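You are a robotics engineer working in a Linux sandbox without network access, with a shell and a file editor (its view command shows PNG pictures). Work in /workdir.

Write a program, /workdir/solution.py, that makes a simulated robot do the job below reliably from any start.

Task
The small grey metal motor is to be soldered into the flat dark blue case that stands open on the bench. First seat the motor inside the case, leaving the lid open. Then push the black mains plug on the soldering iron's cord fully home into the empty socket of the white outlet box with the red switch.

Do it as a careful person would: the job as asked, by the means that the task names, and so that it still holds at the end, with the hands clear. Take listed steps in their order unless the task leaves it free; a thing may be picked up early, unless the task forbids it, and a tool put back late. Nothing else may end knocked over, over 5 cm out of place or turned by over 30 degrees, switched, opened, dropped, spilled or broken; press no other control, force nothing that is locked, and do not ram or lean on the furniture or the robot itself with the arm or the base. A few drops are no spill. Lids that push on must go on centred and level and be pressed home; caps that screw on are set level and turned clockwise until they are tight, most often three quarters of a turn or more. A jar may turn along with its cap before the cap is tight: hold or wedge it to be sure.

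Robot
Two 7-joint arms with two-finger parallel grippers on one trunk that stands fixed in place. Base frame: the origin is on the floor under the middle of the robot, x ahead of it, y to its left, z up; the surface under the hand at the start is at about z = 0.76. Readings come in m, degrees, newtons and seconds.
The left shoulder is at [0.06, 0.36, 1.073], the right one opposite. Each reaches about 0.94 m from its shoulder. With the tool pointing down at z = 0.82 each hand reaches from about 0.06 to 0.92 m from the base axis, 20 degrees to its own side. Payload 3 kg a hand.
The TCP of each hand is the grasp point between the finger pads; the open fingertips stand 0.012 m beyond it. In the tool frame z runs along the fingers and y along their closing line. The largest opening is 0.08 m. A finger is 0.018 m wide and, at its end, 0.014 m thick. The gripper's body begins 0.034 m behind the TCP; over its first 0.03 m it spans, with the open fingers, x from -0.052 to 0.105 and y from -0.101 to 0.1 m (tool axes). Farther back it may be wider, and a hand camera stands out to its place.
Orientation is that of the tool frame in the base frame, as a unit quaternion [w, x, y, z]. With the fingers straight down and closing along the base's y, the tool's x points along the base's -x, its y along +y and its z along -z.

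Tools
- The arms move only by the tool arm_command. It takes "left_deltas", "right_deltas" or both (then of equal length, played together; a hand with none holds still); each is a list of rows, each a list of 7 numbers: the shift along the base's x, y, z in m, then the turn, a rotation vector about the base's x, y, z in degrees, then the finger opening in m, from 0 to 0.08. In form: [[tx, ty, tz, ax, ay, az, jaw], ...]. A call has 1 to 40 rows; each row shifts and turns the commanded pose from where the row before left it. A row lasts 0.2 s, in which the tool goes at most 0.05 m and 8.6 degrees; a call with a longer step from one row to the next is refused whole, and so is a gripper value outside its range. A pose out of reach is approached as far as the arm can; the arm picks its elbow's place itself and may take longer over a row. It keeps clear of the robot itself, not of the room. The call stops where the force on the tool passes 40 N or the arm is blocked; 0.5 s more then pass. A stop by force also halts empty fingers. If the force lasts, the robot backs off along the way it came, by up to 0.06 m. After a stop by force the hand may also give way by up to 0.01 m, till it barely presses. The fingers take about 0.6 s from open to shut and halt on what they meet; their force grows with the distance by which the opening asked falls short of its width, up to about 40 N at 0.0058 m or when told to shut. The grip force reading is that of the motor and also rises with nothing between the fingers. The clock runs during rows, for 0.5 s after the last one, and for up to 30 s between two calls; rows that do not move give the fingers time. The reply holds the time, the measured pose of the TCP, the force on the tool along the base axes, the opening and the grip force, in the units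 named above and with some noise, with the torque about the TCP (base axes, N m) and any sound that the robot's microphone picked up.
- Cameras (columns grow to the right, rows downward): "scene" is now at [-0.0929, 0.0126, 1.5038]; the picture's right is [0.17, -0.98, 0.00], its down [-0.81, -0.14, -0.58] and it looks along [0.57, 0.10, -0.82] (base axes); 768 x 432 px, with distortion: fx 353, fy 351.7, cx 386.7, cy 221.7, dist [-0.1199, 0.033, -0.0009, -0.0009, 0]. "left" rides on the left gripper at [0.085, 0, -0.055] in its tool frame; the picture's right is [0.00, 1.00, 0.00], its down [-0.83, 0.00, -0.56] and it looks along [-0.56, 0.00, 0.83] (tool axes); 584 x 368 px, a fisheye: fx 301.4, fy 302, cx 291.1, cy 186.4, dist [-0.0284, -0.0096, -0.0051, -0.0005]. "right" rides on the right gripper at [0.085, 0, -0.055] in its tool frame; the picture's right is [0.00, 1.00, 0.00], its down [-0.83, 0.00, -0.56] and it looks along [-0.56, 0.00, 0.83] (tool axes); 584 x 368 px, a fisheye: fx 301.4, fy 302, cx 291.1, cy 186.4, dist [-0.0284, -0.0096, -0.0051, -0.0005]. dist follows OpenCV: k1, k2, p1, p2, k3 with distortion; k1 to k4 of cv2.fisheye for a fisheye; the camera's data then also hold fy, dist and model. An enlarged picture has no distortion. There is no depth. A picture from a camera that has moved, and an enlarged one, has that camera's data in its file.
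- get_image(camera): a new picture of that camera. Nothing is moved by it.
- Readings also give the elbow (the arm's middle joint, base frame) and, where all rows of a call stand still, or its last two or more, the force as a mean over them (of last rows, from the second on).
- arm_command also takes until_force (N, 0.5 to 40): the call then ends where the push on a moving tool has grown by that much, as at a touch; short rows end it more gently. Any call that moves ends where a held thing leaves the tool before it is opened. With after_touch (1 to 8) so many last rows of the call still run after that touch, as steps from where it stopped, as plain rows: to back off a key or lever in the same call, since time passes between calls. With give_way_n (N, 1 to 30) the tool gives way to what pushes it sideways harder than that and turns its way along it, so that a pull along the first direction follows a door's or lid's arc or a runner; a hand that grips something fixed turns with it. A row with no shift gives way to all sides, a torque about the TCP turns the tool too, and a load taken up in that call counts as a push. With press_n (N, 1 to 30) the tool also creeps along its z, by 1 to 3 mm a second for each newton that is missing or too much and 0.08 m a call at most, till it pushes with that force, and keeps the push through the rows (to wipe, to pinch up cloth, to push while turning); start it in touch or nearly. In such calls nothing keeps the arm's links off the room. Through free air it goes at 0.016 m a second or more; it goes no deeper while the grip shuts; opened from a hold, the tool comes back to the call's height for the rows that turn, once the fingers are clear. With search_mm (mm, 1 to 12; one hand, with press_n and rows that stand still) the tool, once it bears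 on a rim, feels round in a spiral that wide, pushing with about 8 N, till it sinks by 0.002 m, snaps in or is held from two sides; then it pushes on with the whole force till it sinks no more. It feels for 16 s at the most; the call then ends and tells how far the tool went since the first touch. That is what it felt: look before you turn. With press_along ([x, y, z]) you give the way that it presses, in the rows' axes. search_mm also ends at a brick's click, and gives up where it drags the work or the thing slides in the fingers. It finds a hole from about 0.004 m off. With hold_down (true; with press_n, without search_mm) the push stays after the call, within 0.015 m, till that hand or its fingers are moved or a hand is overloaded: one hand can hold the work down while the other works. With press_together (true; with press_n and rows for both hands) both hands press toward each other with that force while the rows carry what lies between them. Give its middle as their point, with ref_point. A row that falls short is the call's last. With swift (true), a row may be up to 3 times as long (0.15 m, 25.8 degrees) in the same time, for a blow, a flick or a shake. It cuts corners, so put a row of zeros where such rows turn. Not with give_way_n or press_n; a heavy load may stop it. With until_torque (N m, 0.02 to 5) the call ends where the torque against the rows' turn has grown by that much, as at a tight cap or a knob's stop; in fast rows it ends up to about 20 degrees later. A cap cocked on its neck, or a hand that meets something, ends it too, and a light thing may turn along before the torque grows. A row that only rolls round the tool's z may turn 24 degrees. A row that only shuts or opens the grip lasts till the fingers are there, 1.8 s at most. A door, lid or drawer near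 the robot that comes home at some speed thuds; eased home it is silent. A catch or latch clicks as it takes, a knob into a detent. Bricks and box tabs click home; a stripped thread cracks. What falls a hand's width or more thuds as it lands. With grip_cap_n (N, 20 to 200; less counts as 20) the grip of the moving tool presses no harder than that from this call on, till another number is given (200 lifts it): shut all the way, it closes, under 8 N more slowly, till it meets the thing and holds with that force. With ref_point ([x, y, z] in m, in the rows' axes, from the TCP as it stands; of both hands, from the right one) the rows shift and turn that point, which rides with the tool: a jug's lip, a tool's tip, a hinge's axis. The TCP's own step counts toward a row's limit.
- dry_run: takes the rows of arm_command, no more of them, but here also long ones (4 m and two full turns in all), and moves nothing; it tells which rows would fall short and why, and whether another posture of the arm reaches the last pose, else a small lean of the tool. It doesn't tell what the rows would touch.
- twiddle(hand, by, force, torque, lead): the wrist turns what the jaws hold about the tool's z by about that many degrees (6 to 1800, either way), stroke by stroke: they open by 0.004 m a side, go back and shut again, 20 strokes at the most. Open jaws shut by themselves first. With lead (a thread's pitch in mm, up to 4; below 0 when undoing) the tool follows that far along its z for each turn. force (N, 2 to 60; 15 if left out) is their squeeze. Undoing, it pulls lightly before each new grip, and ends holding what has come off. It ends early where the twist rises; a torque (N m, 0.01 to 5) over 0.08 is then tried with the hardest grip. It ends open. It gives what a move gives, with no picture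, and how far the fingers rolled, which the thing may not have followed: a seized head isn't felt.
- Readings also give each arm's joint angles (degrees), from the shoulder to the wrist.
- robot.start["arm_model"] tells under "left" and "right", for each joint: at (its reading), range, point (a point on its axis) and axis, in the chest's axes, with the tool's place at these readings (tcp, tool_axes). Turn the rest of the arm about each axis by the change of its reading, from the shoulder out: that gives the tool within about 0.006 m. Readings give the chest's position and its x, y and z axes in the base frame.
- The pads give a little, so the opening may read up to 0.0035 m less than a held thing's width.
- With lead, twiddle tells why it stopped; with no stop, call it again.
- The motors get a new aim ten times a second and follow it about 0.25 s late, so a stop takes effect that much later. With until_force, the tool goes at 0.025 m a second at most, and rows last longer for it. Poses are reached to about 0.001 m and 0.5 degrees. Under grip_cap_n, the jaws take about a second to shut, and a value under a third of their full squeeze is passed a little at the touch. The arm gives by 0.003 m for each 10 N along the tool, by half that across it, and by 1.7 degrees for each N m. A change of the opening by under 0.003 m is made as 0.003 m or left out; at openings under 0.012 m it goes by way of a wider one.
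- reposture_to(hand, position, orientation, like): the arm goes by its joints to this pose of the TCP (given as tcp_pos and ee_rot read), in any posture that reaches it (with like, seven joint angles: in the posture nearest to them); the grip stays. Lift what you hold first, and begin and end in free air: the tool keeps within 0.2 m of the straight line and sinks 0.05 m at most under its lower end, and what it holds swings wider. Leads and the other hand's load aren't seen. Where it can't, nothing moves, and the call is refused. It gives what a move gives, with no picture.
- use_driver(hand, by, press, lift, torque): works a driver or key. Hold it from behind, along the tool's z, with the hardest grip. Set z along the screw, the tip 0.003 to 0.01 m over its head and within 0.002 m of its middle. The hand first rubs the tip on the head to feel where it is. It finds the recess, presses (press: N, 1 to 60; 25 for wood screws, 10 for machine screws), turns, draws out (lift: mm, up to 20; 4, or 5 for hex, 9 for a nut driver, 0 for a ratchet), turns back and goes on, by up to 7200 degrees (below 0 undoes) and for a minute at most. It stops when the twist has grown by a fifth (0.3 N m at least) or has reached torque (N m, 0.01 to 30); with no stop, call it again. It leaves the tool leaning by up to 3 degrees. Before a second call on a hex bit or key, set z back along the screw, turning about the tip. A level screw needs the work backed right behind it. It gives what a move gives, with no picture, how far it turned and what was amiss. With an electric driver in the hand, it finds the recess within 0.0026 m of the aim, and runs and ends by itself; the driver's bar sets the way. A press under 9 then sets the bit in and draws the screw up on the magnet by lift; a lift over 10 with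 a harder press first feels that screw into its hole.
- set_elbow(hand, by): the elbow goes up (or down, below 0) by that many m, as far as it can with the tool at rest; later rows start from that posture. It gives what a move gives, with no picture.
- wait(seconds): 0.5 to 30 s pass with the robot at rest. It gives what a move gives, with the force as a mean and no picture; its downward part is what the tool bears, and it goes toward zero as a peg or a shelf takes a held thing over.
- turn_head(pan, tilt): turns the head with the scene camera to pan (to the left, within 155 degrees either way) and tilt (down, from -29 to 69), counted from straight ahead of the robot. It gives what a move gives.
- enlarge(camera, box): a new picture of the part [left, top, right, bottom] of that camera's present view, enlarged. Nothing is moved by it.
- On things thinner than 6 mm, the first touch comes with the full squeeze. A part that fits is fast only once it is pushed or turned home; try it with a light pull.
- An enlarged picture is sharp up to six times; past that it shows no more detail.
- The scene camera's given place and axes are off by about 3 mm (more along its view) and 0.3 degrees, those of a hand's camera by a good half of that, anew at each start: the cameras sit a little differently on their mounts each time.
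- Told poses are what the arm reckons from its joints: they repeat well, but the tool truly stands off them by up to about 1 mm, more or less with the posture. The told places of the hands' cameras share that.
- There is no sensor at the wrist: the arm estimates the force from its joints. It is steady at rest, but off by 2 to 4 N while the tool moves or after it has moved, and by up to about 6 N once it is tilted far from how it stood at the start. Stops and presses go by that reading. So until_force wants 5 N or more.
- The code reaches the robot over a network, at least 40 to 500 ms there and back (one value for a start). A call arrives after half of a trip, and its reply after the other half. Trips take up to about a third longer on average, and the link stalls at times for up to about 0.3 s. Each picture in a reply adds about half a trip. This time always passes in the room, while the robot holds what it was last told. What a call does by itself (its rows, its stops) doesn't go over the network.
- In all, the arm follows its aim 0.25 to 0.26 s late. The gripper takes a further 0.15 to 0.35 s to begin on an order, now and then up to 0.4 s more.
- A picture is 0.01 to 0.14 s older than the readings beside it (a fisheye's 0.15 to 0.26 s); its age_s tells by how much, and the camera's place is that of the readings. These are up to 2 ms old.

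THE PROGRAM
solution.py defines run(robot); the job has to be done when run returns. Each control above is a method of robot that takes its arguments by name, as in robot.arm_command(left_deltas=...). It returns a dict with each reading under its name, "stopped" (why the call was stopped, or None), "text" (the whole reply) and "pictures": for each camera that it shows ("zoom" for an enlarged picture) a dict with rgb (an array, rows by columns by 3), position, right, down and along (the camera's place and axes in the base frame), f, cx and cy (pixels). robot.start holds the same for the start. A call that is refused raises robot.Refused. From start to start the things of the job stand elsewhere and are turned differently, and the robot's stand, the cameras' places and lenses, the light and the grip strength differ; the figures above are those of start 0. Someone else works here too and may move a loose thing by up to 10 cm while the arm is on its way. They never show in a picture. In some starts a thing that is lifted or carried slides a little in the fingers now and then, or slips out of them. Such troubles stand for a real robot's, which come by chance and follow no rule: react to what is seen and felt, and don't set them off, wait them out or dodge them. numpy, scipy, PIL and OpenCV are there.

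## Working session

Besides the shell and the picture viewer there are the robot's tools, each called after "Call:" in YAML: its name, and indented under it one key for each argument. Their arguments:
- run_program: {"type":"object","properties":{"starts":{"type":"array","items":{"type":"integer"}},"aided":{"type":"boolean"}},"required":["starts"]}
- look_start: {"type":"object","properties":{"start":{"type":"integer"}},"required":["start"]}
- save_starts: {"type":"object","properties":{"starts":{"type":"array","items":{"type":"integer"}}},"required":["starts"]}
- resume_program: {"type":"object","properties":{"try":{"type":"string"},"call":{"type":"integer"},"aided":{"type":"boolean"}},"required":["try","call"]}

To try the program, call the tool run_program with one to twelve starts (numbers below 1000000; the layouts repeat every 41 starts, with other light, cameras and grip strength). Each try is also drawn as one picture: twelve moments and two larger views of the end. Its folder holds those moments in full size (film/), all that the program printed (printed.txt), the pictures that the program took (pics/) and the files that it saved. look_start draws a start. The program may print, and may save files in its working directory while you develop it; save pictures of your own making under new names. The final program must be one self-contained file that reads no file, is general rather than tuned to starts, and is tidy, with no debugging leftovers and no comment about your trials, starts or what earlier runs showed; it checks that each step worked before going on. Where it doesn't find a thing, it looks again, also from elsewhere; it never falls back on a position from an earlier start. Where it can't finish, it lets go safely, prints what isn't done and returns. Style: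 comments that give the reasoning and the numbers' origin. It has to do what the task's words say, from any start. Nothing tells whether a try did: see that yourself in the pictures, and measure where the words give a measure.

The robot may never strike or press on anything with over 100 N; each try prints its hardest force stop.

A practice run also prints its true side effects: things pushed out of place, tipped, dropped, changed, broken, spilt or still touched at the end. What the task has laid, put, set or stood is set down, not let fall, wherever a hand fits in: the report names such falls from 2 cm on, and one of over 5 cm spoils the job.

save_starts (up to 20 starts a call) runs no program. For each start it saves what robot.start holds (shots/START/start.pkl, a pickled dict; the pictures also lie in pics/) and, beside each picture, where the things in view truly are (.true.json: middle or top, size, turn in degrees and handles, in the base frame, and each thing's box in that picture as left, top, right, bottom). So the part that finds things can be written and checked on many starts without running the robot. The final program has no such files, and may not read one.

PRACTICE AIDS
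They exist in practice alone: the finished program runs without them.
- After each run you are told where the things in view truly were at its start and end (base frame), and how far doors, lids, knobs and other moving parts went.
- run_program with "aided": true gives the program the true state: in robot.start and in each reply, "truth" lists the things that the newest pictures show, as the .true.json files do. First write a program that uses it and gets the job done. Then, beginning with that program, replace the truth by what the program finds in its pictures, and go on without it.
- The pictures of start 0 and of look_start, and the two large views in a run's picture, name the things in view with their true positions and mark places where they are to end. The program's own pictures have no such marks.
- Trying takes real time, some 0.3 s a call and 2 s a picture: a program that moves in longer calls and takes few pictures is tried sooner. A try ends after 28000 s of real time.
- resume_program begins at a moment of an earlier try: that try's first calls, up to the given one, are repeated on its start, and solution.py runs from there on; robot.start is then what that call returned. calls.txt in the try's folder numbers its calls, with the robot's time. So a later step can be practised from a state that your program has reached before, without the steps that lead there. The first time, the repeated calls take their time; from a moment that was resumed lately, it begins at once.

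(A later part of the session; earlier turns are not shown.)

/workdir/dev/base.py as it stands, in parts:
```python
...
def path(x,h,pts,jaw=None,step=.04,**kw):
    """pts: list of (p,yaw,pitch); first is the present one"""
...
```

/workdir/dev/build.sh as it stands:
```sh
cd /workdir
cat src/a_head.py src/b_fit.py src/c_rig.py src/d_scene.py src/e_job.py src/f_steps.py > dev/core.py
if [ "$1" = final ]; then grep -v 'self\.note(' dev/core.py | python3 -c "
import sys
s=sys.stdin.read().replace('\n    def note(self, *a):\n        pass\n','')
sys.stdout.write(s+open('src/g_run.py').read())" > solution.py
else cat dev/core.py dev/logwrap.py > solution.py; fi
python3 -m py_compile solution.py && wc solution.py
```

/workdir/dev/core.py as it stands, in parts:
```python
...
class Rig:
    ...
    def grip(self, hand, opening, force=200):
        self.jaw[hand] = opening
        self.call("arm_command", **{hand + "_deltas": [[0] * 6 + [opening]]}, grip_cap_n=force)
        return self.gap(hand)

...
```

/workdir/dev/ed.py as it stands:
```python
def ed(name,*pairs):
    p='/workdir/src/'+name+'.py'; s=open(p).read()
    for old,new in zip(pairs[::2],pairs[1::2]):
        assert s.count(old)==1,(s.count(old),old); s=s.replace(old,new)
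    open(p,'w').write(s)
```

Call:
run_program:
  starts: [50,66,67,68]

```text
start 50: the program ran to its end; ended at 279 s after 177 calls; force stops 0; side effects: none; picture: runs/029_start50/film.png
truly, at the start (base frame, m): small motor middle [0.292, 0.055, 0.77], turned -71.0 degrees; flat bit case middle [0.71, 0.073, 0.768], turned 12.0 degrees; soldering iron plug middle [0.66, -0.068, 0.781], turned -89.0 degrees; socket middle [0.885, 0.04, 0.79], turned -90.0 degrees; blue bottle cap middle [0.75, -0.295, 0.871], turned -90.0 degrees; white solvent dish middle [0.59, -0.29, 0.777], turned -90.0 degrees; soldering iron cord middle [0.566, 0.253, 0.765]; large screwdriver middle [0.71, 0.335, 0.771], turned -15.0 degrees; steel parts dish middle [0.67, -0.18, 0.77], turned -90.0 degrees; alcohol bottle middle [0.75, -0.295, 0.818], turned -90.0 degrees; nipper handle middle [0.715, 0.34, 0.778], turned to 29.8 degrees (shut 0.0, open 30.0); spliced stiff wire middle [0.772, -0.194, 0.763], turned -82.0 degrees; wire nippers middle [0.708, 0.387, 0.767], turned 5.0 degrees; small screwdriver middle [0.733, 0.292, 0.767], turned -18.0 degrees; bit case lid middle [0.667, 0.063, 0.816], turned to 95.0 degrees (shut 0.0, open 95.0); red test probe middle [0.77, 0.368, 0.77], turned -137.0 degrees
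truly, at the end (base frame, m): small motor middle [0.726, 0.073, 0.775], turned 11.0 degrees; flat bit case middle [0.711, 0.07, 0.768], turned 10.0 degrees; soldering iron plug middle [0.885, 0.04, 0.804], turned -90.0 degrees; socket middle [0.885, 0.04, 0.79], turned -90.0 degrees; blue bottle cap middle [0.75, -0.295, 0.871], turned -90.0 degrees; soldering iron cord middle [0.609, 0.276, 0.772]; steel parts dish middle [0.67, -0.18, 0.77], turned -90.0 degrees; large screwdriver middle [0.71, 0.335, 0.771], turned -15.0 degrees; white solvent dish middle [0.59, -0.29, 0.777], turned -90.0 degrees; nipper handle middle [0.715, 0.34, 0.778], turned to 29.8 degrees (shut 0.0, open 30.0); bit case lid middle [0.668, 0.062, 0.816], turned to 95.0 degrees (shut 0.0, open 95.0); alcohol bottle middle [0.75, -0.295, 0.818], turned -90.0 degrees; small screwdriver middle [0.733, 0.292, 0.767], turned -18.0 degrees; wire nippers middle [0.708, 0.387, 0.767], turned 5.0 degrees; spliced stiff wire middle [0.772, -0.194, 0.763], turned -82.0 degrees; red test probe middle [0.77, 0.368, 0.77], turned -137.0 degrees
truly, parts that move: nipper handle turns from 0 (shut) to 30 (open) degrees: 29.8 at the start, 29.8 to 29.8 on the way, 29.8 at the end; bit case lid turns from 0 (shut) to 95 (open) degrees: 95 at the start, 95 to 95 on the way, 95 at the end; tweezer leaf turns from 0 (shut) to 3 (open) degrees: 3.2 at the start, 3.2 to 3.2 on the way, 3.2 at the end; bench outlet switch turns from -12 (shut) to 12 (open) degrees: -12 at the start, -12 to -12 on the way, -12 at the end; stand solder reel turns from -720 (shut) to 720 (open) degrees: 0 at the start, 0 to 0 on the way, 0 at the end; cells drawer slides from 0 (shut) to 105 (open) mm: 0 at the start, 0 to 0 on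 the way, 0 at the end; salvage drawer slides from 0 (shut) to 105 (open) mm: 0 at the start, 0 to 0 on the way, 0 at the end; sleeves drawer slides from 0 (shut) to 105 (open) mm: 0 at the start, 0 to 0 on the way, 0 at the end
Setback: stopped in row 6 (left hand): the held thing left the tool; the commanded pose is now the measured one
Setback: the motor isn't where it was
Done.

start 66: the program ran to its end; ended at 218 s after 169 calls; force stops 0; side effects: none; picture: runs/029_start66/film.png
truly, at the start (base frame, m): small motor middle [0.305, 0.156, 0.77], turned 113.0 degrees; flat bit case middle [0.587, 0.177, 0.768], turned -118.0 degrees; soldering iron plug middle [0.666, -0.043, 0.781], turned 45.0 degrees; socket middle [0.885, 0.04, 0.79], turned -90.0 degrees; blue bottle cap middle [0.75, -0.295, 0.871], turned -90.0 degrees; bit case lid middle [0.608, 0.216, 0.816], turned to 95.0 degrees (shut 0.0, open 95.0); steel parts dish middle [0.67, -0.18, 0.77], turned -90.0 degrees; alcohol bottle middle [0.75, -0.295, 0.818], turned -90.0 degrees; large screwdriver middle [0.71, 0.335, 0.771], turned -15.0 degrees; spliced stiff wire middle [0.772, -0.194, 0.763], turned -82.0 degrees; soldering iron cord middle [0.656, 0.261, 0.769]; white solvent dish middle [0.59, -0.29, 0.777], turned -90.0 degrees; test lamp middle [0.84, -0.145, 0.784], turned -85.0 degrees; bench outlet switch middle [0.886, -0.026, 0.796], turned to -12.0 degrees (shut -12.0, open 12.0); nipper handle middle [0.716, 0.34, 0.778], turned to 29.8 degrees (shut 0.0, open 30.0); wire nippers middle [0.708, 0.387, 0.767], turned 5.0 degrees
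truly, at the end (base frame, m): small motor middle [0.587, 0.168, 0.775], turned -118.0 degrees; flat bit case middle [0.587, 0.177, 0.768], turned -118.0 degrees; soldering iron plug middle [0.885, 0.04, 0.804], turned -90.0 degrees; socket middle [0.885, 0.04, 0.79], turned -90.0 degrees; bit case lid middle [0.608, 0.216, 0.816], turned to 95.0 degrees (shut 0.0, open 95.0); blue bottle cap middle [0.75, -0.295, 0.871], turned -90.0 degrees; soldering iron cord middle [0.684, 0.269, 0.773]; steel parts dish middle [0.67, -0.18, 0.77], turned -90.0 degrees; large screwdriver middle [0.71, 0.335, 0.771], turned -15.0 degrees; white solvent dish middle [0.59, -0.29, 0.777], turned -90.0 degrees; nipper handle middle [0.716, 0.34, 0.778], turned to 29.8 degrees (shut 0.0, open 30.0); alcohol bottle middle [0.75, -0.295, 0.818], turned -90.0 degrees; small screwdriver middle [0.733, 0.292, 0.767], turned -18.0 degrees; spliced stiff wire middle [0.772, -0.194, 0.763], turned -82.0 degrees; wire nippers middle [0.708, 0.387, 0.767], turned 5.0 degrees; red test probe middle [0.77, 0.369, 0.77], turned -138.0 degrees
truly, parts that move: bit case lid turns from 0 (shut) to 95 (open) degrees: 95 at the start, 95 to 95 on the way, 95 at the end; bench outlet switch turns from -12 (shut) to 12 (open) degrees: -12 at the start, -12 to -12 on the way, -12 at the end; nipper handle turns from 0 (shut) to 30 (open) degrees: 29.8 at the start, 29.8 to 29.8 on the way, 29.8 at the end; tweezer leaf turns from 0 (shut) to 3 (open) degrees: 3.2 at the start, 3.2 to 3.2 on the way, 3.2 at the end; stand solder reel turns from -720 (shut) to 720 (open) degrees: 0 at the start, 0 to 0 on the way, 0 at the end; salvage drawer slides from 0 (shut) to 105 (open) mm: 0 at the start, 0 to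 0 on the way, 0 at the end; cells drawer slides from 0 (shut) to 105 (open) mm: 0 at the start, 0 to 0 on the way, 0 at the end; resistors drawer slides from 0 (shut) to 105 (open) mm: 0 at the start, 0 to 0 on the way, 0 at the end
Setback: the motor isn't where it was
Done.

start 67: the program ran to its end; ended at 157 s after 110 calls; force stops 0; side effects: none; picture: runs/029_start67/film.png
truly, at the start (base frame, m): small motor middle [0.314, -0.013, 0.77], turned -84.0 degrees; flat bit case middle [0.6, -0.029, 0.768], turned 16.0 degrees; soldering iron plug middle [0.577, 0.163, 0.781], turned -119.0 degrees; socket middle [0.885, 0.04, 0.79], turned -90.0 degrees; bit case lid middle [0.558, -0.041, 0.816], turned to 95.0 degrees (shut 0.0, open 95.0); soldering iron cord middle [0.568, 0.303, 0.765]; white solvent dish middle [0.59, -0.29, 0.777], turned -90.0 degrees; blue bottle cap middle [0.75, -0.295, 0.871], turned -90.0 degrees; steel parts dish middle [0.67, -0.18, 0.77], turned -90.0 degrees; large screwdriver middle [0.71, 0.335, 0.771], turned -15.0 degrees; nipper handle middle [0.715, 0.34, 0.778], turned to 29.8 degrees (shut 0.0, open 30.0); small screwdriver middle [0.733, 0.292, 0.767], turned -18.0 degrees; alcohol bottle middle [0.75, -0.295, 0.818], turned -90.0 degrees; wire nippers middle [0.708, 0.387, 0.767], turned 5.0 degrees; spliced stiff wire middle [0.772, -0.194, 0.763], turned -82.0 degrees; red test probe middle [0.77, 0.368, 0.77], turned -137.0 degrees
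truly, at the end (base frame, m): small motor middle [0.596, -0.027, 0.775], turned -164.0 degrees; flat bit case middle [0.6, -0.029, 0.768], turned 16.0 degrees; soldering iron plug middle [0.885, 0.04, 0.804], turned -90.0 degrees; socket middle [0.885, 0.04, 0.79], turned -90.0 degrees; blue bottle cap middle [0.75, -0.295, 0.871], turned -90.0 degrees; bit case lid middle [0.558, -0.041, 0.816], turned to 95.0 degrees (shut 0.0, open 95.0); soldering iron cord middle [0.617, 0.276, 0.768]; steel parts dish middle [0.67, -0.18, 0.77], turned -90.0 degrees; large screwdriver middle [0.71, 0.335, 0.771], turned -15.0 degrees; white solvent dish middle [0.59, -0.29, 0.777], turned -90.0 degrees; nipper handle middle [0.715, 0.34, 0.778], turned to 29.8 degrees (shut 0.0, open 30.0); alcohol bottle middle [0.75, -0.295, 0.818], turned -90.0 degrees; small screwdriver middle [0.733, 0.292, 0.767], turned -18.0 degrees; wire nippers middle [0.708, 0.387, 0.767], turned 5.0 degrees; spliced stiff wire middle [0.772, -0.194, 0.763], turned -82.0 degrees; red test probe middle [0.77, 0.368, 0.77], turned -137.0 degrees
truly, parts that move: bit case lid turns from 0 (shut) to 95 (open) degrees: 95 at the start, 95 to 95 on the way, 95 at the end; nipper handle turns from 0 (shut) to 30 (open) degrees: 29.8 at the start, 29.8 to 29.8 on the way, 29.8 at the end; iron temperature wheel turns from -125 (shut) to 125 (open) degrees: 25 at the start, 25 to 25 on the way, 25 at the end; tweezer leaf turns from 0 (shut) to 3 (open) degrees: 3.2 at the start, 3.2 to 3.2 on the way, 3.2 at the end; bench outlet switch turns from -12 (shut) to 12 (open) degrees: -12 at the start, -12 to -12 on the way, -12 at the end; stand solder reel turns from -720 (shut) to 720 (open) degrees: 0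 at the start, 0 to 0 on the way, 0 at the end; salvage drawer slides from 0 (shut) to 105 (open) mm: 0 at the start, 0 to 0 on the way, 0 at the end; cells drawer slides from 0 (shut) to 105 (open) mm: 0 at the start, 0 to 0 on the way, 0 at the end
Done.

start 68: the program ran to its end; ended at 352 s after 223 calls; force stops 0; side effects: none; picture: runs/029_start68/film.png
truly, at the start (base frame, m): small motor middle [0.402, 0.047, 0.77], turned -174.0 degrees; flat bit case middle [0.61, 0.112, 0.768], turned -133.0 degrees; soldering iron plug middle [0.662, -0.005, 0.781], turned 121.0 degrees; socket middle [0.885, 0.04, 0.79], turned -90.0 degrees; blue bottle cap middle [0.75, -0.295, 0.871], turned -90.0 degrees; steel parts dish middle [0.67, -0.18, 0.77], turned -90.0 degrees; white solvent dish middle [0.59, -0.29, 0.777], turned -90.0 degrees; alcohol bottle middle [0.75, -0.295, 0.818], turned -90.0 degrees; bit case lid middle [0.64, 0.144, 0.816], turned to 95.0 degrees (shut 0.0, open 95.0); spliced stiff wire middle [0.772, -0.194, 0.763], turned -82.0 degrees; soldering iron cord middle [0.609, 0.283, 0.765]; test lamp middle [0.84, -0.145, 0.784], turned -85.0 degrees; large screwdriver middle [0.71, 0.335, 0.771], turned -15.0 degrees; nipper handle middle [0.715, 0.34, 0.778], turned to 29.8 degrees (shut 0.0, open 30.0); small screwdriver middle [0.733, 0.292, 0.767], turned -18.0 degrees; bench outlet switch middle [0.886, -0.026, 0.796], turned to -12.0 degrees (shut -12.0, open 12.0)
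truly, at the end (base frame, m): small motor middle [0.604, 0.108, 0.774], turned -158.0 degrees; flat bit case middle [0.61, 0.112, 0.768], turned -133.0 degrees; soldering iron plug middle [0.885, 0.04, 0.804], turned -90.0 degrees; socket middle [0.885, 0.04, 0.79], turned -90.0 degrees; blue bottle cap middle [0.75, -0.295, 0.871], turned -90.0 degrees; bit case lid middle [0.64, 0.144, 0.816], turned to 95.0 degrees (shut 0.0, open 95.0); soldering iron cord middle [0.631, 0.247, 0.771]; steel parts dish middle [0.67, -0.18, 0.77], turned -90.0 degrees; large screwdriver middle [0.71, 0.335, 0.771], turned -15.0 degrees; white solvent dish middle [0.59, -0.29, 0.777], turned -90.0 degrees; nipper handle middle [0.715, 0.34, 0.778], turned to 29.8 degrees (shut 0.0, open 30.0); alcohol bottle middle [0.75, -0.295, 0.818], turned -90.0 degrees; small screwdriver middle [0.733, 0.292, 0.767], turned -18.0 degrees; spliced stiff wire middle [0.772, -0.194, 0.763], turned -82.0 degrees; wire nippers middle [0.708, 0.387, 0.767], turned 5.0 degrees; red test probe middle [0.77, 0.369, 0.77], turned -138.0 degrees
truly, parts that move: bit case lid turns from 0 (shut) to 95 (open) degrees: 95 at the start, 95 to 95 on the way, 95 at the end; nipper handle turns from 0 (shut) to 30 (open) degrees: 29.8 at the start, 29.8 to 29.8 on the way, 29.8 at the end; bench outlet switch turns from -12 (shut) to 12 (open) degrees: -12 at the start, -12 to -12 on the way, -12 at the end; tweezer leaf turns from 0 (shut) to 3 (open) degrees: 3.2 at the start, 3.2 to 3.2 on the way, 3.2 at the end; stand solder reel turns from -720 (shut) to 720 (open) degrees: 0 at the start, 0 to 0 on the way, 0 at the end; salvage drawer slides from 0 (shut) to 105 (open) mm: 0 at the start, 0 to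 0 on the way, 0 at the end; cells drawer slides from 0 (shut) to 105 (open) mm: 0 at the start, 0 to 0 on the way, 0 at the end; resistors drawer slides from 0 (shut) to 105 (open) mm: 0 at the start, 0 to 0 on the way, 0 at the end
Setback: the motor isn't where it was
Setback: stopped in row 4 (left hand): the held thing left the tool; the commanded pose is now the measured one
Setback: stopped in row 6 (left hand): the held thing left the tool; the commanded pose is now the measured one
Done.
```

View /workdir/runs/029_start50/film.png

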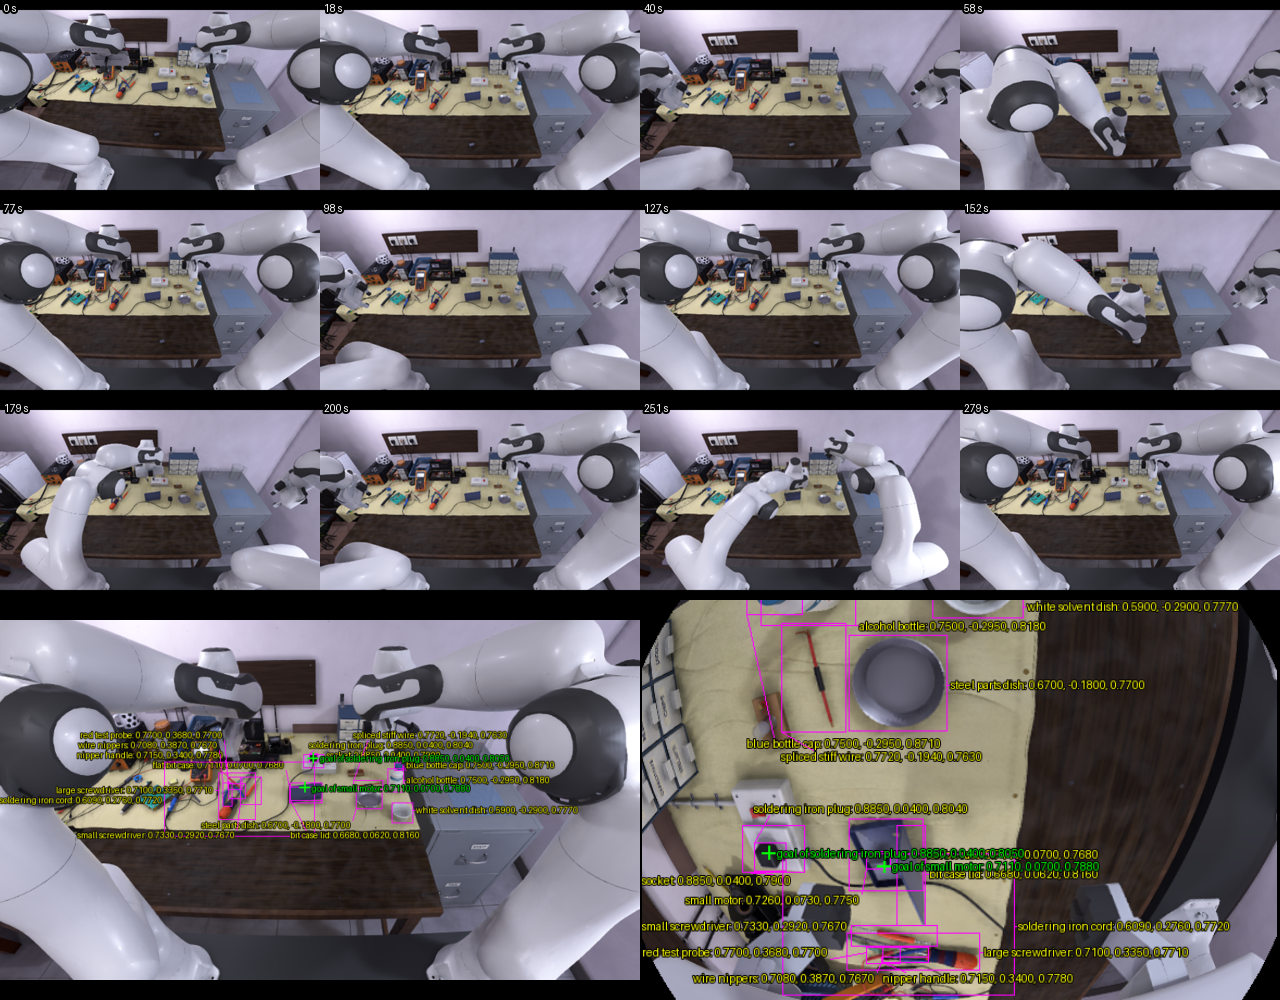

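```bash
cd /workdir && wc src/d_scene.py && sed -n 1,260p src/d_scene.py
```

```text
  374  2548 20831 src/d_scene.py
# --------------------------------------------------------------- the scene

# How the plug sits in the hand: its pins' tips in the tool frame, from the
# pads, and the hand's pitch at which the pins point straight down.
Held = namedtuple("Held", "tips pitch")

# How far off a first guess may be, and how much of a thing's outline must show.
# A thing matches by 0.67 to 0.98, a dark tool by 0.5 and seldom by up to 0.66.
# The motor in the case is fainter, as it mirrors the blue.
SPREAD = {"case": np.array([0.03, 0.03, 20, 10]),
          "motor": np.array([0.01, 0.01, 0.01, 40, 0.01, 6]),
          "plug": np.array([0.01, 0.01, 0.01, 30, 12, 12])}
SURE_MATCH, GOOD_MATCH, FAIR_MATCH, FAINT_MATCH = 0.72, 0.62, 0.5, 0.3
# The ways to lie, as (roll, tilt): on the pins, leaning, on each face.
POSTURES = {"motor": [(0, 0), (0, 90)],
            "plug": [(0, 0), (0, -50), (0, 30), (0, -90), (90, 0), (-90, 0), (180, 0)]}


def grid(low, high, step, z):
    xs, ys = (np.arange(a, b, step) for a, b in zip(low, high))
    return np.stack(np.meshgrid(xs, ys, [z], indexing="ij"), -1)[:, :, 0]


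def peaks(score, spots, count):
    tops = (score == ndimage.maximum_filter(score, 9)) & (score > 0)
    return spots[tops][np.argsort(-score[tops])[:count]]


def mat_tint(picture):
    """The mat's redness and blueness: it is the bright part of the bench."""
    spots = grid((0.3, -0.3), (0.9, 0.3), 0.005, BENCH)
    colours = np.array([sample_image(picture, image, spots) for image in log_colours(picture["rgb"])])
    return np.median(colours[1:, colours[0] > np.nanpercentile(colours[0], 65)], axis=1)


def find_holes(shot, near, reach):
    """The socket (x, y, z, yaw) and the spacing that its two holes seem to have,
    or None. On a map of the plate they are round dark spots 5.4 mm wide."""
    cell = 0.00025
    spots = grid(near[:2] - reach, near[:2] + reach, cell, PLATE_TOP)
    light = np.nan_to_num(shot.at(shot.light, spots), nan=9)
    dark = ndimage.grey_closing(light, round(0.009 / cell) | 1) - light > 0.5
    _, _, boxes, middles = cv2.connectedComponentsWithStats(dark.astype(np.uint8))
    sides, filled = boxes[:, 2:4] * cell, boxes[:, 4] / boxes[:, 2:4].prod(1)
    holes = spots[0, 0, :2] + cell * middles[((sides > 0.0035) & (sides < 0.009)).all(1) & (filled > 0.6), ::-1]
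    for a, b in itertools.permutations(holes, 2):
        if b[1] > a[1] and abs(np.linalg.norm(b - a) - PIN_SPACING) < 0.002:
            return np.r_[(a + b) / 2, PLATE_TOP, bearing(b - a) - 90], np.linalg.norm(b - a)
    return None


class Scene:
    """What the cameras tell of the bench."""

    def __init__(self, rig):
        self.rig, self.tints, self.close_shots = rig, {}, {}
        self.expected = {}      # where the motor and the plug were last seen, put or lost
        self.released_at = {}   # where they were last put or lost, which is surer
        self.doubted = []       # places where one of them seemed to be, to no avail
        self.case_doubted = np.full(2, np.inf)
        self.head = self.head_error = None
        self.socket = self.case = self.motor = self.plug = None
        self.cord = self.clutter = np.zeros((0, 3))

    # ---- taking pictures

    def shot(self, camera, picture, target):
        """The task puts a hand's camera some 2 mm off, and the head's 3 mm and
        0.3 degrees. That turn is taken out as soon as it is known."""
        if camera == "scene" and self.head_error is not None:
            picture = dict(picture, **{axis: self.head_error @ picture[axis] for axis in ("right", "down", "along")})
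        if camera not in self.tints:
            self.tints[camera] = mat_tint(picture)
        poses = {hand: self.rig.pose(hand) for hand in SIDE}
        hands = [(tool_point(pose), tool_axes(pose), hand_boxes(self.rig.gap(hand))) for hand, pose in poses.items()]
        return Shot(camera, picture, self.tints[camera], target, hands, 0.004 if camera == "scene" else 0.002)

    def look(self, camera, target):
        return self.shot(camera, self.rig.picture(camera), target)

    def enlarge(self, shot, target, radius):
        """What lies round the target, enlarged; the shot itself if it isn't in it."""
        size, middle = np.array(shot.light.shape[::-1]) - 1, project(shot.picture, target)
        if not ((middle > 0) & (middle < size)).all():
            return shot
        half = np.minimum(max(40, shot.picture["f"] * radius / np.linalg.norm(target - shot.eye)), size / 2)
        middle = np.clip(middle, half, size - half)
        box = np.r_[middle - half, middle + half].astype(int).tolist()
        return self.shot(shot.camera, self.rig.call("enlarge", camera=shot.camera, box=box)["pictures"]["zoom"], target)

    # ---- what is known to stand on the bench

    def at_outlet(self, place):
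        """A point given from the middle of the socket's face, x away from the robot."""
        return self.socket[:3] + np.array(place) @ turn("z", self.socket[3]).T

    def in_case(self, points):
        local = (points[..., :2] - self.case[:2]) @ turn("z", self.case[2])[:2, :2]
        return (np.abs(local) < CASE[:2] / 2).all(-1)

    def floor(self, points):
        """The height of what lies under the points; at the socket, of the holes' ends."""
        off = np.abs(points[..., :2] - self.socket[:2]).max(-1)
        on_plate = PLATE_TOP - PIN_LENGTH * (off < 0.006)
        return np.where(off < PLATE_HALF, on_plate, BENCH + CASE_FLOOR * self.in_case(points))

    def blocks(self, thing):
        """What may hide a thing; the things are found in this order."""
        blocks = [block(self.at_outlet(OUTLET_MIDDLE), turn("z", self.socket[3]), OUTLET),
                  block(self.at_outlet(UP * -0.008), turn("z", self.socket[3]), np.array([0.08, 0.08, 0.01]))]
        if thing == "case":
            return blocks
        case, axes = self.case, turn("z", self.case[2])
        blocks.append(block(on_lid(case, np.zeros(3)), axes @ turn("y", -case[3]), LID))
        for outward in np.r_[np.eye(3)[:2], -np.eye(3)[:2]]:
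            blocks.append(block(on_case(case, (outward + UP) * CASE / 2), axes, CASE * (outward == 0)))
        for name, size in (("plug", PLUG), ("motor", MOTOR)):
            if thing == name:
                break
            if (pose := getattr(self, name)) is not None:
                blocks.append(block(pose[:3], thing_axes(pose), size))
        return blocks

    def obstacles(self, *extras, lid=True):
        """Points on the case, on the outlet, and on the extras that are named."""
        points = [wall_skin(self.case), self.at_outlet(box_skin(OUTLET, 0.01) + OUTLET_MIDDLE)]
        points += [lid_skin(self.case)] * lid
        for name in extras:
            thing = getattr(self, name)
            if name in ("cord", "clutter"):
                points.append(thing)
            elif thing is not None:
                points.append(thing[:3] + box_skin(PLUG if name == "plug" else MOTOR) @ thing_axes(thing).T)
        return np.concatenate(points)

    # ---- finding things

    def find_socket(self):
        """The switch is red with white round it; the holes lie next to it. The head
        looks at the far part of the bench, and to either side if need be."""
        spots = grid((0.5, -0.6), (1.15, 0.6), 0.003, PLATE_TOP)
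        for pan in (0, -20, 20):
            self.rig.call("turn_head", pan=pan, tilt=46)
            whole = self.look("scene", np.array([0.85, 0, PLATE_TOP]))
            white = (np.abs(whole.cool - 0.27) < 0.15) & (whole.light > np.median(whole.light))
            red, white = (np.nan_to_num(whole.at(image * 1.0, spots)) for image in (whole.red > 0.5, white))
            for switch in peaks(ndimage.gaussian_filter(red, 1.5) * ndimage.gaussian_filter(white, 6), spots, 4):
                found = find_holes(self.enlarge(whole, switch, 0.08), switch, SWITCH_OFFSET + 0.03)
                if found and abs(np.linalg.norm(found[0][:3] - switch) - SWITCH_OFFSET) < 0.015:
                    self.socket, self.head = found[0], whole.eye
                    return
        raise Setback("the outlet isn't to be seen")

    def align_head(self, shots):
        """The hands' cameras place the socket better than the head's, which tells
        how that one is turned."""
        found = [find_holes(self.enlarge(shot, self.socket[:3], 0.05), self.socket, 0.035) for shot in shots]
        if any(found):
            before, self.socket = self.socket, np.mean([holes[0] for holes in found if holes], axis=0)
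            sights = unit(np.array([before, self.socket])[:, :3] - self.head)
            self.head_error = Rot.from_rotvec(np.cross(*sights)).as_matrix()

    def likely_places(self, thing, shots):
        """Where the shots agree on a blot of the thing's colour and size."""
        radius, height = {"case": (0.045, 0.012), "plug": (0.018, 0.026), "motor": (0.011, 0.012)}[thing]
        spots = grid((0.2, -0.5), (self.socket[0] + 0.08, 0.5), 0.003, BENCH)
        spots[..., 2] = height + (BENCH if thing == "case" else self.floor(spots))
        total, views = np.zeros((2, *spots.shape[:2]))
        for shot in shots:
            values = shot.at((shot.cool > 0.5) * 1.0 if thing == "case" else shot.looks[thing], spots)
            seen = np.isfinite(values) & ~shot.hidden(spots, self.blocks(thing))
            total, views = total + np.where(seen, values, 0), views + seen
        inner, outer = (ndimage.gaussian_filter(total / (views + 0.5), share * radius / 0.003) for share in (0.55, 1.3))
        return peaks(inner - outer, spots, 2 if thing == "case" else 8)

    def starts(self, thing, place):
        """Poses to try at a place: each posture at rest there, turned all round."""
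        if thing == "case":
            return [np.r_[place[:2], yaw, lid] for lid in (LID_OPEN, 50) for yaw in range(0, 360, 20)]
        poses = np.array([np.r_[place[:2], 0, yaw, posture]
                          for posture in POSTURES[thing] for yaw in range(0, 360, 45)])
        poses[:, 2] = self.floor(place) - np.concatenate(convex_parts(thing, poses), 1)[..., 2].min(1)
        return poses

    def refit(self, thing, pose, shots, windows):
        floor = None if thing == "case" else self.floor(pose)
        return fit(thing, pose, SPREAD[thing], shots, self.blocks(thing), windows, floor)

    def best_fit(self, thing, starts, shots, windows):
        rough = sorted((self.refit(thing, start, shots, windows) for start in starts), key=Fit.worth)
        return max((self.refit(thing, found.pose, shots, FINE) for found in rough[-5:]), key=Fit.worth)

    def released(self, thing, place):
        self.expected[thing] = self.released_at[thing] = place[:3]

    def doubts(self, pose):
        return sum(spacing(pose, place) < 0.03 for place in self.doubted)

    def merit(self, thing, found):
        """Above 0 if enough of the outline is in view, and enough of that matches.
        More is asked of a single view, and the farther the place is from where the
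        thing left the hand: a fall takes it 0.2 m at most."""
        needed = FAIR_MATCH if thing == "case" else GOOD_MATCH
        if thing in self.released_at:
            needed = FAIR_MATCH + min(0.33, 0.7 * spacing(found.pose, self.released_at[thing]))
        if found.views < 2:
            needed = max(needed, SURE_MATCH)
        if thing == "motor" and self.in_case(found.pose):
            needed = FAINT_MATCH
        if thing != "case":
            needed += 0.05 * self.doubts(found.pose)
        return min(found.match - needed, 10 * (found.seen - 0.06))

    def guesses(self, thing, wide):
        """Places to look at, the most promising first."""
        if thing in self.expected:
            yield np.r_[self.expected[thing][:2], self.floor(self.expected[thing]) + 0.02]
        rough = [max((self.refit(thing, start, wide, COARSE) for start in self.starts(thing, place)[:3]), key=Fit.worth)
                 for place in self.likely_places(thing, wide)]
        for found in sorted(rough, key=lambda found: -self.merit(thing, found))[:4]:
            yield found.pose[:3]

    def find(self, thing, whole, wide):
        """The motor's or the plug's pose from enlarged shots of the guesses, or None."""
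        best, pose = 0, None
        for guess in self.guesses(thing, wide):
            close = [self.enlarge(shot, guess, 0.06) for shot in whole]
            found = self.best_fit(thing, self.starts(thing, guess), close, COARSE)
            if self.merit(thing, found) > best:
                best, pose, self.close_shots[thing] = self.merit(thing, found), found.pose, close
            if best > 0.15:
                break
        if pose is not None:
            self.expected[thing] = pose[:3]
        return pose

    def survey(self, plug_wanted):
        """Place everything from the head's and both hands' cameras. Returns the
        name of a thing that is needed and wasn't found, or None."""
        middle = np.array([self.socket[0] - 0.3, self.socket[1], BENCH])
        whole = [self.look(hand, middle) for hand in SIDE]
        if self.case is None and self.head_error is None:
            self.align_head(whole)
        whole.append(self.look("scene", middle))
        wide = [*whole[:2], self.enlarge(whole[2], middle, 0.33)]
        starts = [start for place in self.likely_places("case", wide) for start in self.starts("case", place)]
        found = starts and self.best_fit("case", starts, wide, BROAD + COARSE)
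        if not found or self.merit("case", found) < 0:
            return "case"
        self.case = found.pose
        self.plug = self.find("plug", whole, wide)
        self.motor = self.find("motor", whole, wide)
        self.map_the_rest(wide)
        return "motor" if self.motor is None else "plug" if plug_wanted and self.plug is None else None

    def carve(self, cells, shots, marks, slack):
        """Which cells two shots see marked and none sees clear, give or take the
        slack. Where a known thing is in the line of sight, a shot has no say."""
        known = self.blocks("rest") + [block(on_case(self.case, np.zeros(3)), turn("z", self.case[2]), CASE)]
        widths = [round(2 * slack * shot.looseness / shot.pixel) | 1 for shot in shots]
```

```bash
cd /workdir && sed -n 261,700p src/d_scene.py
```

```text
        values = np.array([shot.at(ndimage.maximum_filter(marked * 1.0, width), cells)
                           for shot, marked, width in zip(shots, marks, widths)])
        taken = (values > 0.5).sum(0) >= 2
        values = np.where([shot.hidden(2 * cells[taken] - shot.eye, known) for shot in shots], np.nan, values[:, taken])
        taken[taken] = ((values > 0.5).sum(0) >= 2) & ~(values <= 0.5).any(0)
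        return taken

    def map_the_rest(self, shots):
        """Clutter is what isn't bench-coloured, stands on the bench and is 15 mm
        wide or more. The cord is what is dark and grey, and lies apart from that."""
        cells = np.stack([grid((0.3, -0.45), (self.socket[0] + 0.2, 0.45), 0.005, BENCH + z)
                          for z in np.arange(0.003, 0.13, 0.007)], 2)
        foreign = [(shot.cool > 0.24) | (np.abs(shot.red - 0.1) > 0.27) | (shot.shade > 0.9) for shot in shots]
        solid = self.carve(cells, shots, foreign, 0.5)
        solid = np.logical_and.accumulate(ndimage.binary_opening(solid, np.ones((3, 3, 1))), axis=2)
        self.clutter = cells[solid & ~ndimage.binary_erosion(solid) & (np.indices(solid.shape).sum(0) % 2 == 0)]
        low, grey = cells[:, :, :6], [(shot.looks["plug"] > 0.22) & (shot.shade > 0.35) for shot in shots]
        beside_clutter = ndimage.binary_dilation(solid[:, :, :1], np.ones((7, 7, 1)))
        self.cord = low[self.carve(low, shots, grey, 1.2) & ~beside_clutter]

    # ---- looking again

    def moved(self, thing, shot):
        """Whether a shot that has enough of the thing's place in view shows it gone
        or shifted. The case is often seen only in part, and then fits more loosely."""
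        known = getattr(self, thing)
        found = self.refit(thing, known, [shot], COARSE)
        before, after = np.concatenate(convex_parts(thing, np.array([known, found.pose])), 1)
        shift = np.linalg.norm(after - before, axis=1).mean()
        if thing == "case":
            return found.seen > 0.25 and (found.match < FAINT_MATCH or (found.match > SURE_MATCH and shift > 0.012))
        return found.seen > 0.04 and (found.match < FAINT_MATCH or shift > 0.008)

    def confirm(self, hand, thing=None):
        """Raise a setback if the hand's camera shows the thing or the case moved. A case
        that seemed moved before, but was found in the same place, isn't doubted again."""
        shot = self.look(hand, self.rig.pose(hand)[:3] - UP * 0.03)
        if thing and self.moved(thing, shot):
            raise Setback(f"the {thing} isn't where it was")
        if spacing(self.case, self.case_doubted) > 0.005 and self.moved("case", shot):
            self.case_doubted = self.case[:2]
            raise Setback("the case isn't where it was")

    def look_closely(self, hand, thing):
        """Add a close shot from the hand to those that the thing was placed by."""
        known = getattr(self, thing)
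        shot = self.enlarge(self.look(hand, known[:3]), known[:3], 0.05)
        found = self.refit(thing, known, [shot], COARSE)
        needed = FAINT_MATCH if self.in_case(known) else FAIR_MATCH
        if found.seen > 0.04 and (found.match < needed or spacing(found.pose, known) > 0.008):
            raise Setback(f"the {thing} isn't where it was")
        self.close_shots[thing].append(shot)
        starts = [known, known + [0, 0, 0, 180, 0, 0]] if thing == "motor" else [known]
        setattr(self, thing, self.best_fit(thing, starts, self.close_shots[thing], COARSE).pose)

    def plug_at_hand(self, hand, starts):
        """The plug's pose as this hand's camera sees it; the other hand's camera,
        from the side, adds the tilt."""
        middle = starts[0][:3]
        shots = [self.enlarge(self.look(camera, middle), middle, 0.05) for camera in (hand, other(hand))]
        shots[0].looseness, shots[1].looseness = 0.0001, 0.004
        spread, blocks = np.array([0.008, 0.003, 0.008, 2, 2, 15]), self.blocks("plug")
        found = max((fit("plug", start, spread, shots, blocks, COARSE + FINE) for start in starts), key=Fit.worth)
        if found.match < FAINT_MATCH:
            raise Setback("the plug isn't to be seen at the fingers")
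        return found.pose

    def held_plug(self, hand):
        """How the plug sits in the hand."""
        pose = self.rig.pose(hand)
        middle = pose[:3] + tool_axes(pose) @ [0.008, 0, 0.004]
        plug = self.plug_at_hand(hand, [np.r_[middle, pose[3], 0, tilt] for tilt in range(-20, 76, 10)])
        pins = thing_axes(plug) @ TIPS
        tilt = np.degrees(np.arctan2(pins @ level(pose[3]), -pins[2]))
        return Held(tool_axes(pose).T @ (plug[:3] + pins - pose[:3]), pose[4] - tilt)

    def place_socket(self, hand):
        """Place the socket anew, in depth too, by the camera that sees the plug in
        the fingers: that camera's own error then drops out. False if it can't."""
        shot = self.enlarge(self.look(hand, self.socket[:3]), self.socket[:3], 0.03)
        if holes := find_holes(shot, self.socket, 0.02):
            self.socket = np.r_[shot.eye + (holes[0][:3] - shot.eye) * PIN_SPACING / holes[1], holes[0][3]]
        return holes is not None

    def plug_standing(self, depth):
        return np.r_[self.at_outlet(-TIPS - UP * depth), self.socket[3], 0, 0]

    def plug_depth(self, hand):
        """How deep the pins are in the socket."""
        starts = [self.plug_standing(depth) for depth in (0.005, 0.011, 0.017)]
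        return self.plug_standing(0)[2] - self.plug_at_hand(hand, starts)[2]

    # ---- what follows from it

    def motor_in_case(self):
        """Lying on the floor, its middle is 15 mm over the bench; on the rim, 22 or more."""
        return self.in_case(self.motor) and self.motor[2] < BENCH + 0.0205

    def plug_by_motor(self):
        """Whether the plug lies within the wide hand's span of the motor."""
        return self.plug is not None and not self.plug_in_socket() and spacing(self.plug, self.motor) < 0.12

    def plug_in_socket(self):
        return self.plug is not None and np.abs(self.plug - self.plug_standing(PIN_LENGTH))[:3].max() < 0.007

    def cord_bearing(self, pose):
        """The pose's bearing from the case, counted on along the cord. That comes
        from the left, and reaches the right either in front of the case or behind."""
        angle, offsets = bearing(pose[:2] - self.case[:2]), self.cord[:, :2] - self.case[:2]
        near = bearing(offsets[np.linalg.norm(offsets, axis=1) < 0.17])
        in_front = (np.abs(near) > 150).sum() > max(8, (np.abs(near) < 30).sum())
        return angle + 360 * (angle < -135 or (angle < 0 and in_front))
```

```bash
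cd /workdir && python3 - <<'E'
import sys; sys.path.insert(0,'/workdir/dev')
from ed import ed
ed('e_job','''# The plug gets the full grip; the round motor the lightest, as hard pads would shoot it out if it slid.
''','''# The plug gets the full grip. The motor is light and round, and might shoot out of a hard one.
''')
E
bash dev/build.sh final && cp dev/core.py dev/cores/030.py && cp solution.py dev/final_030.py && md5sum solution.py
```

```text
 1671 10853 87572 solution.py
67f961a080fdcdead0f11095b5ffc7bd  solution.py
```

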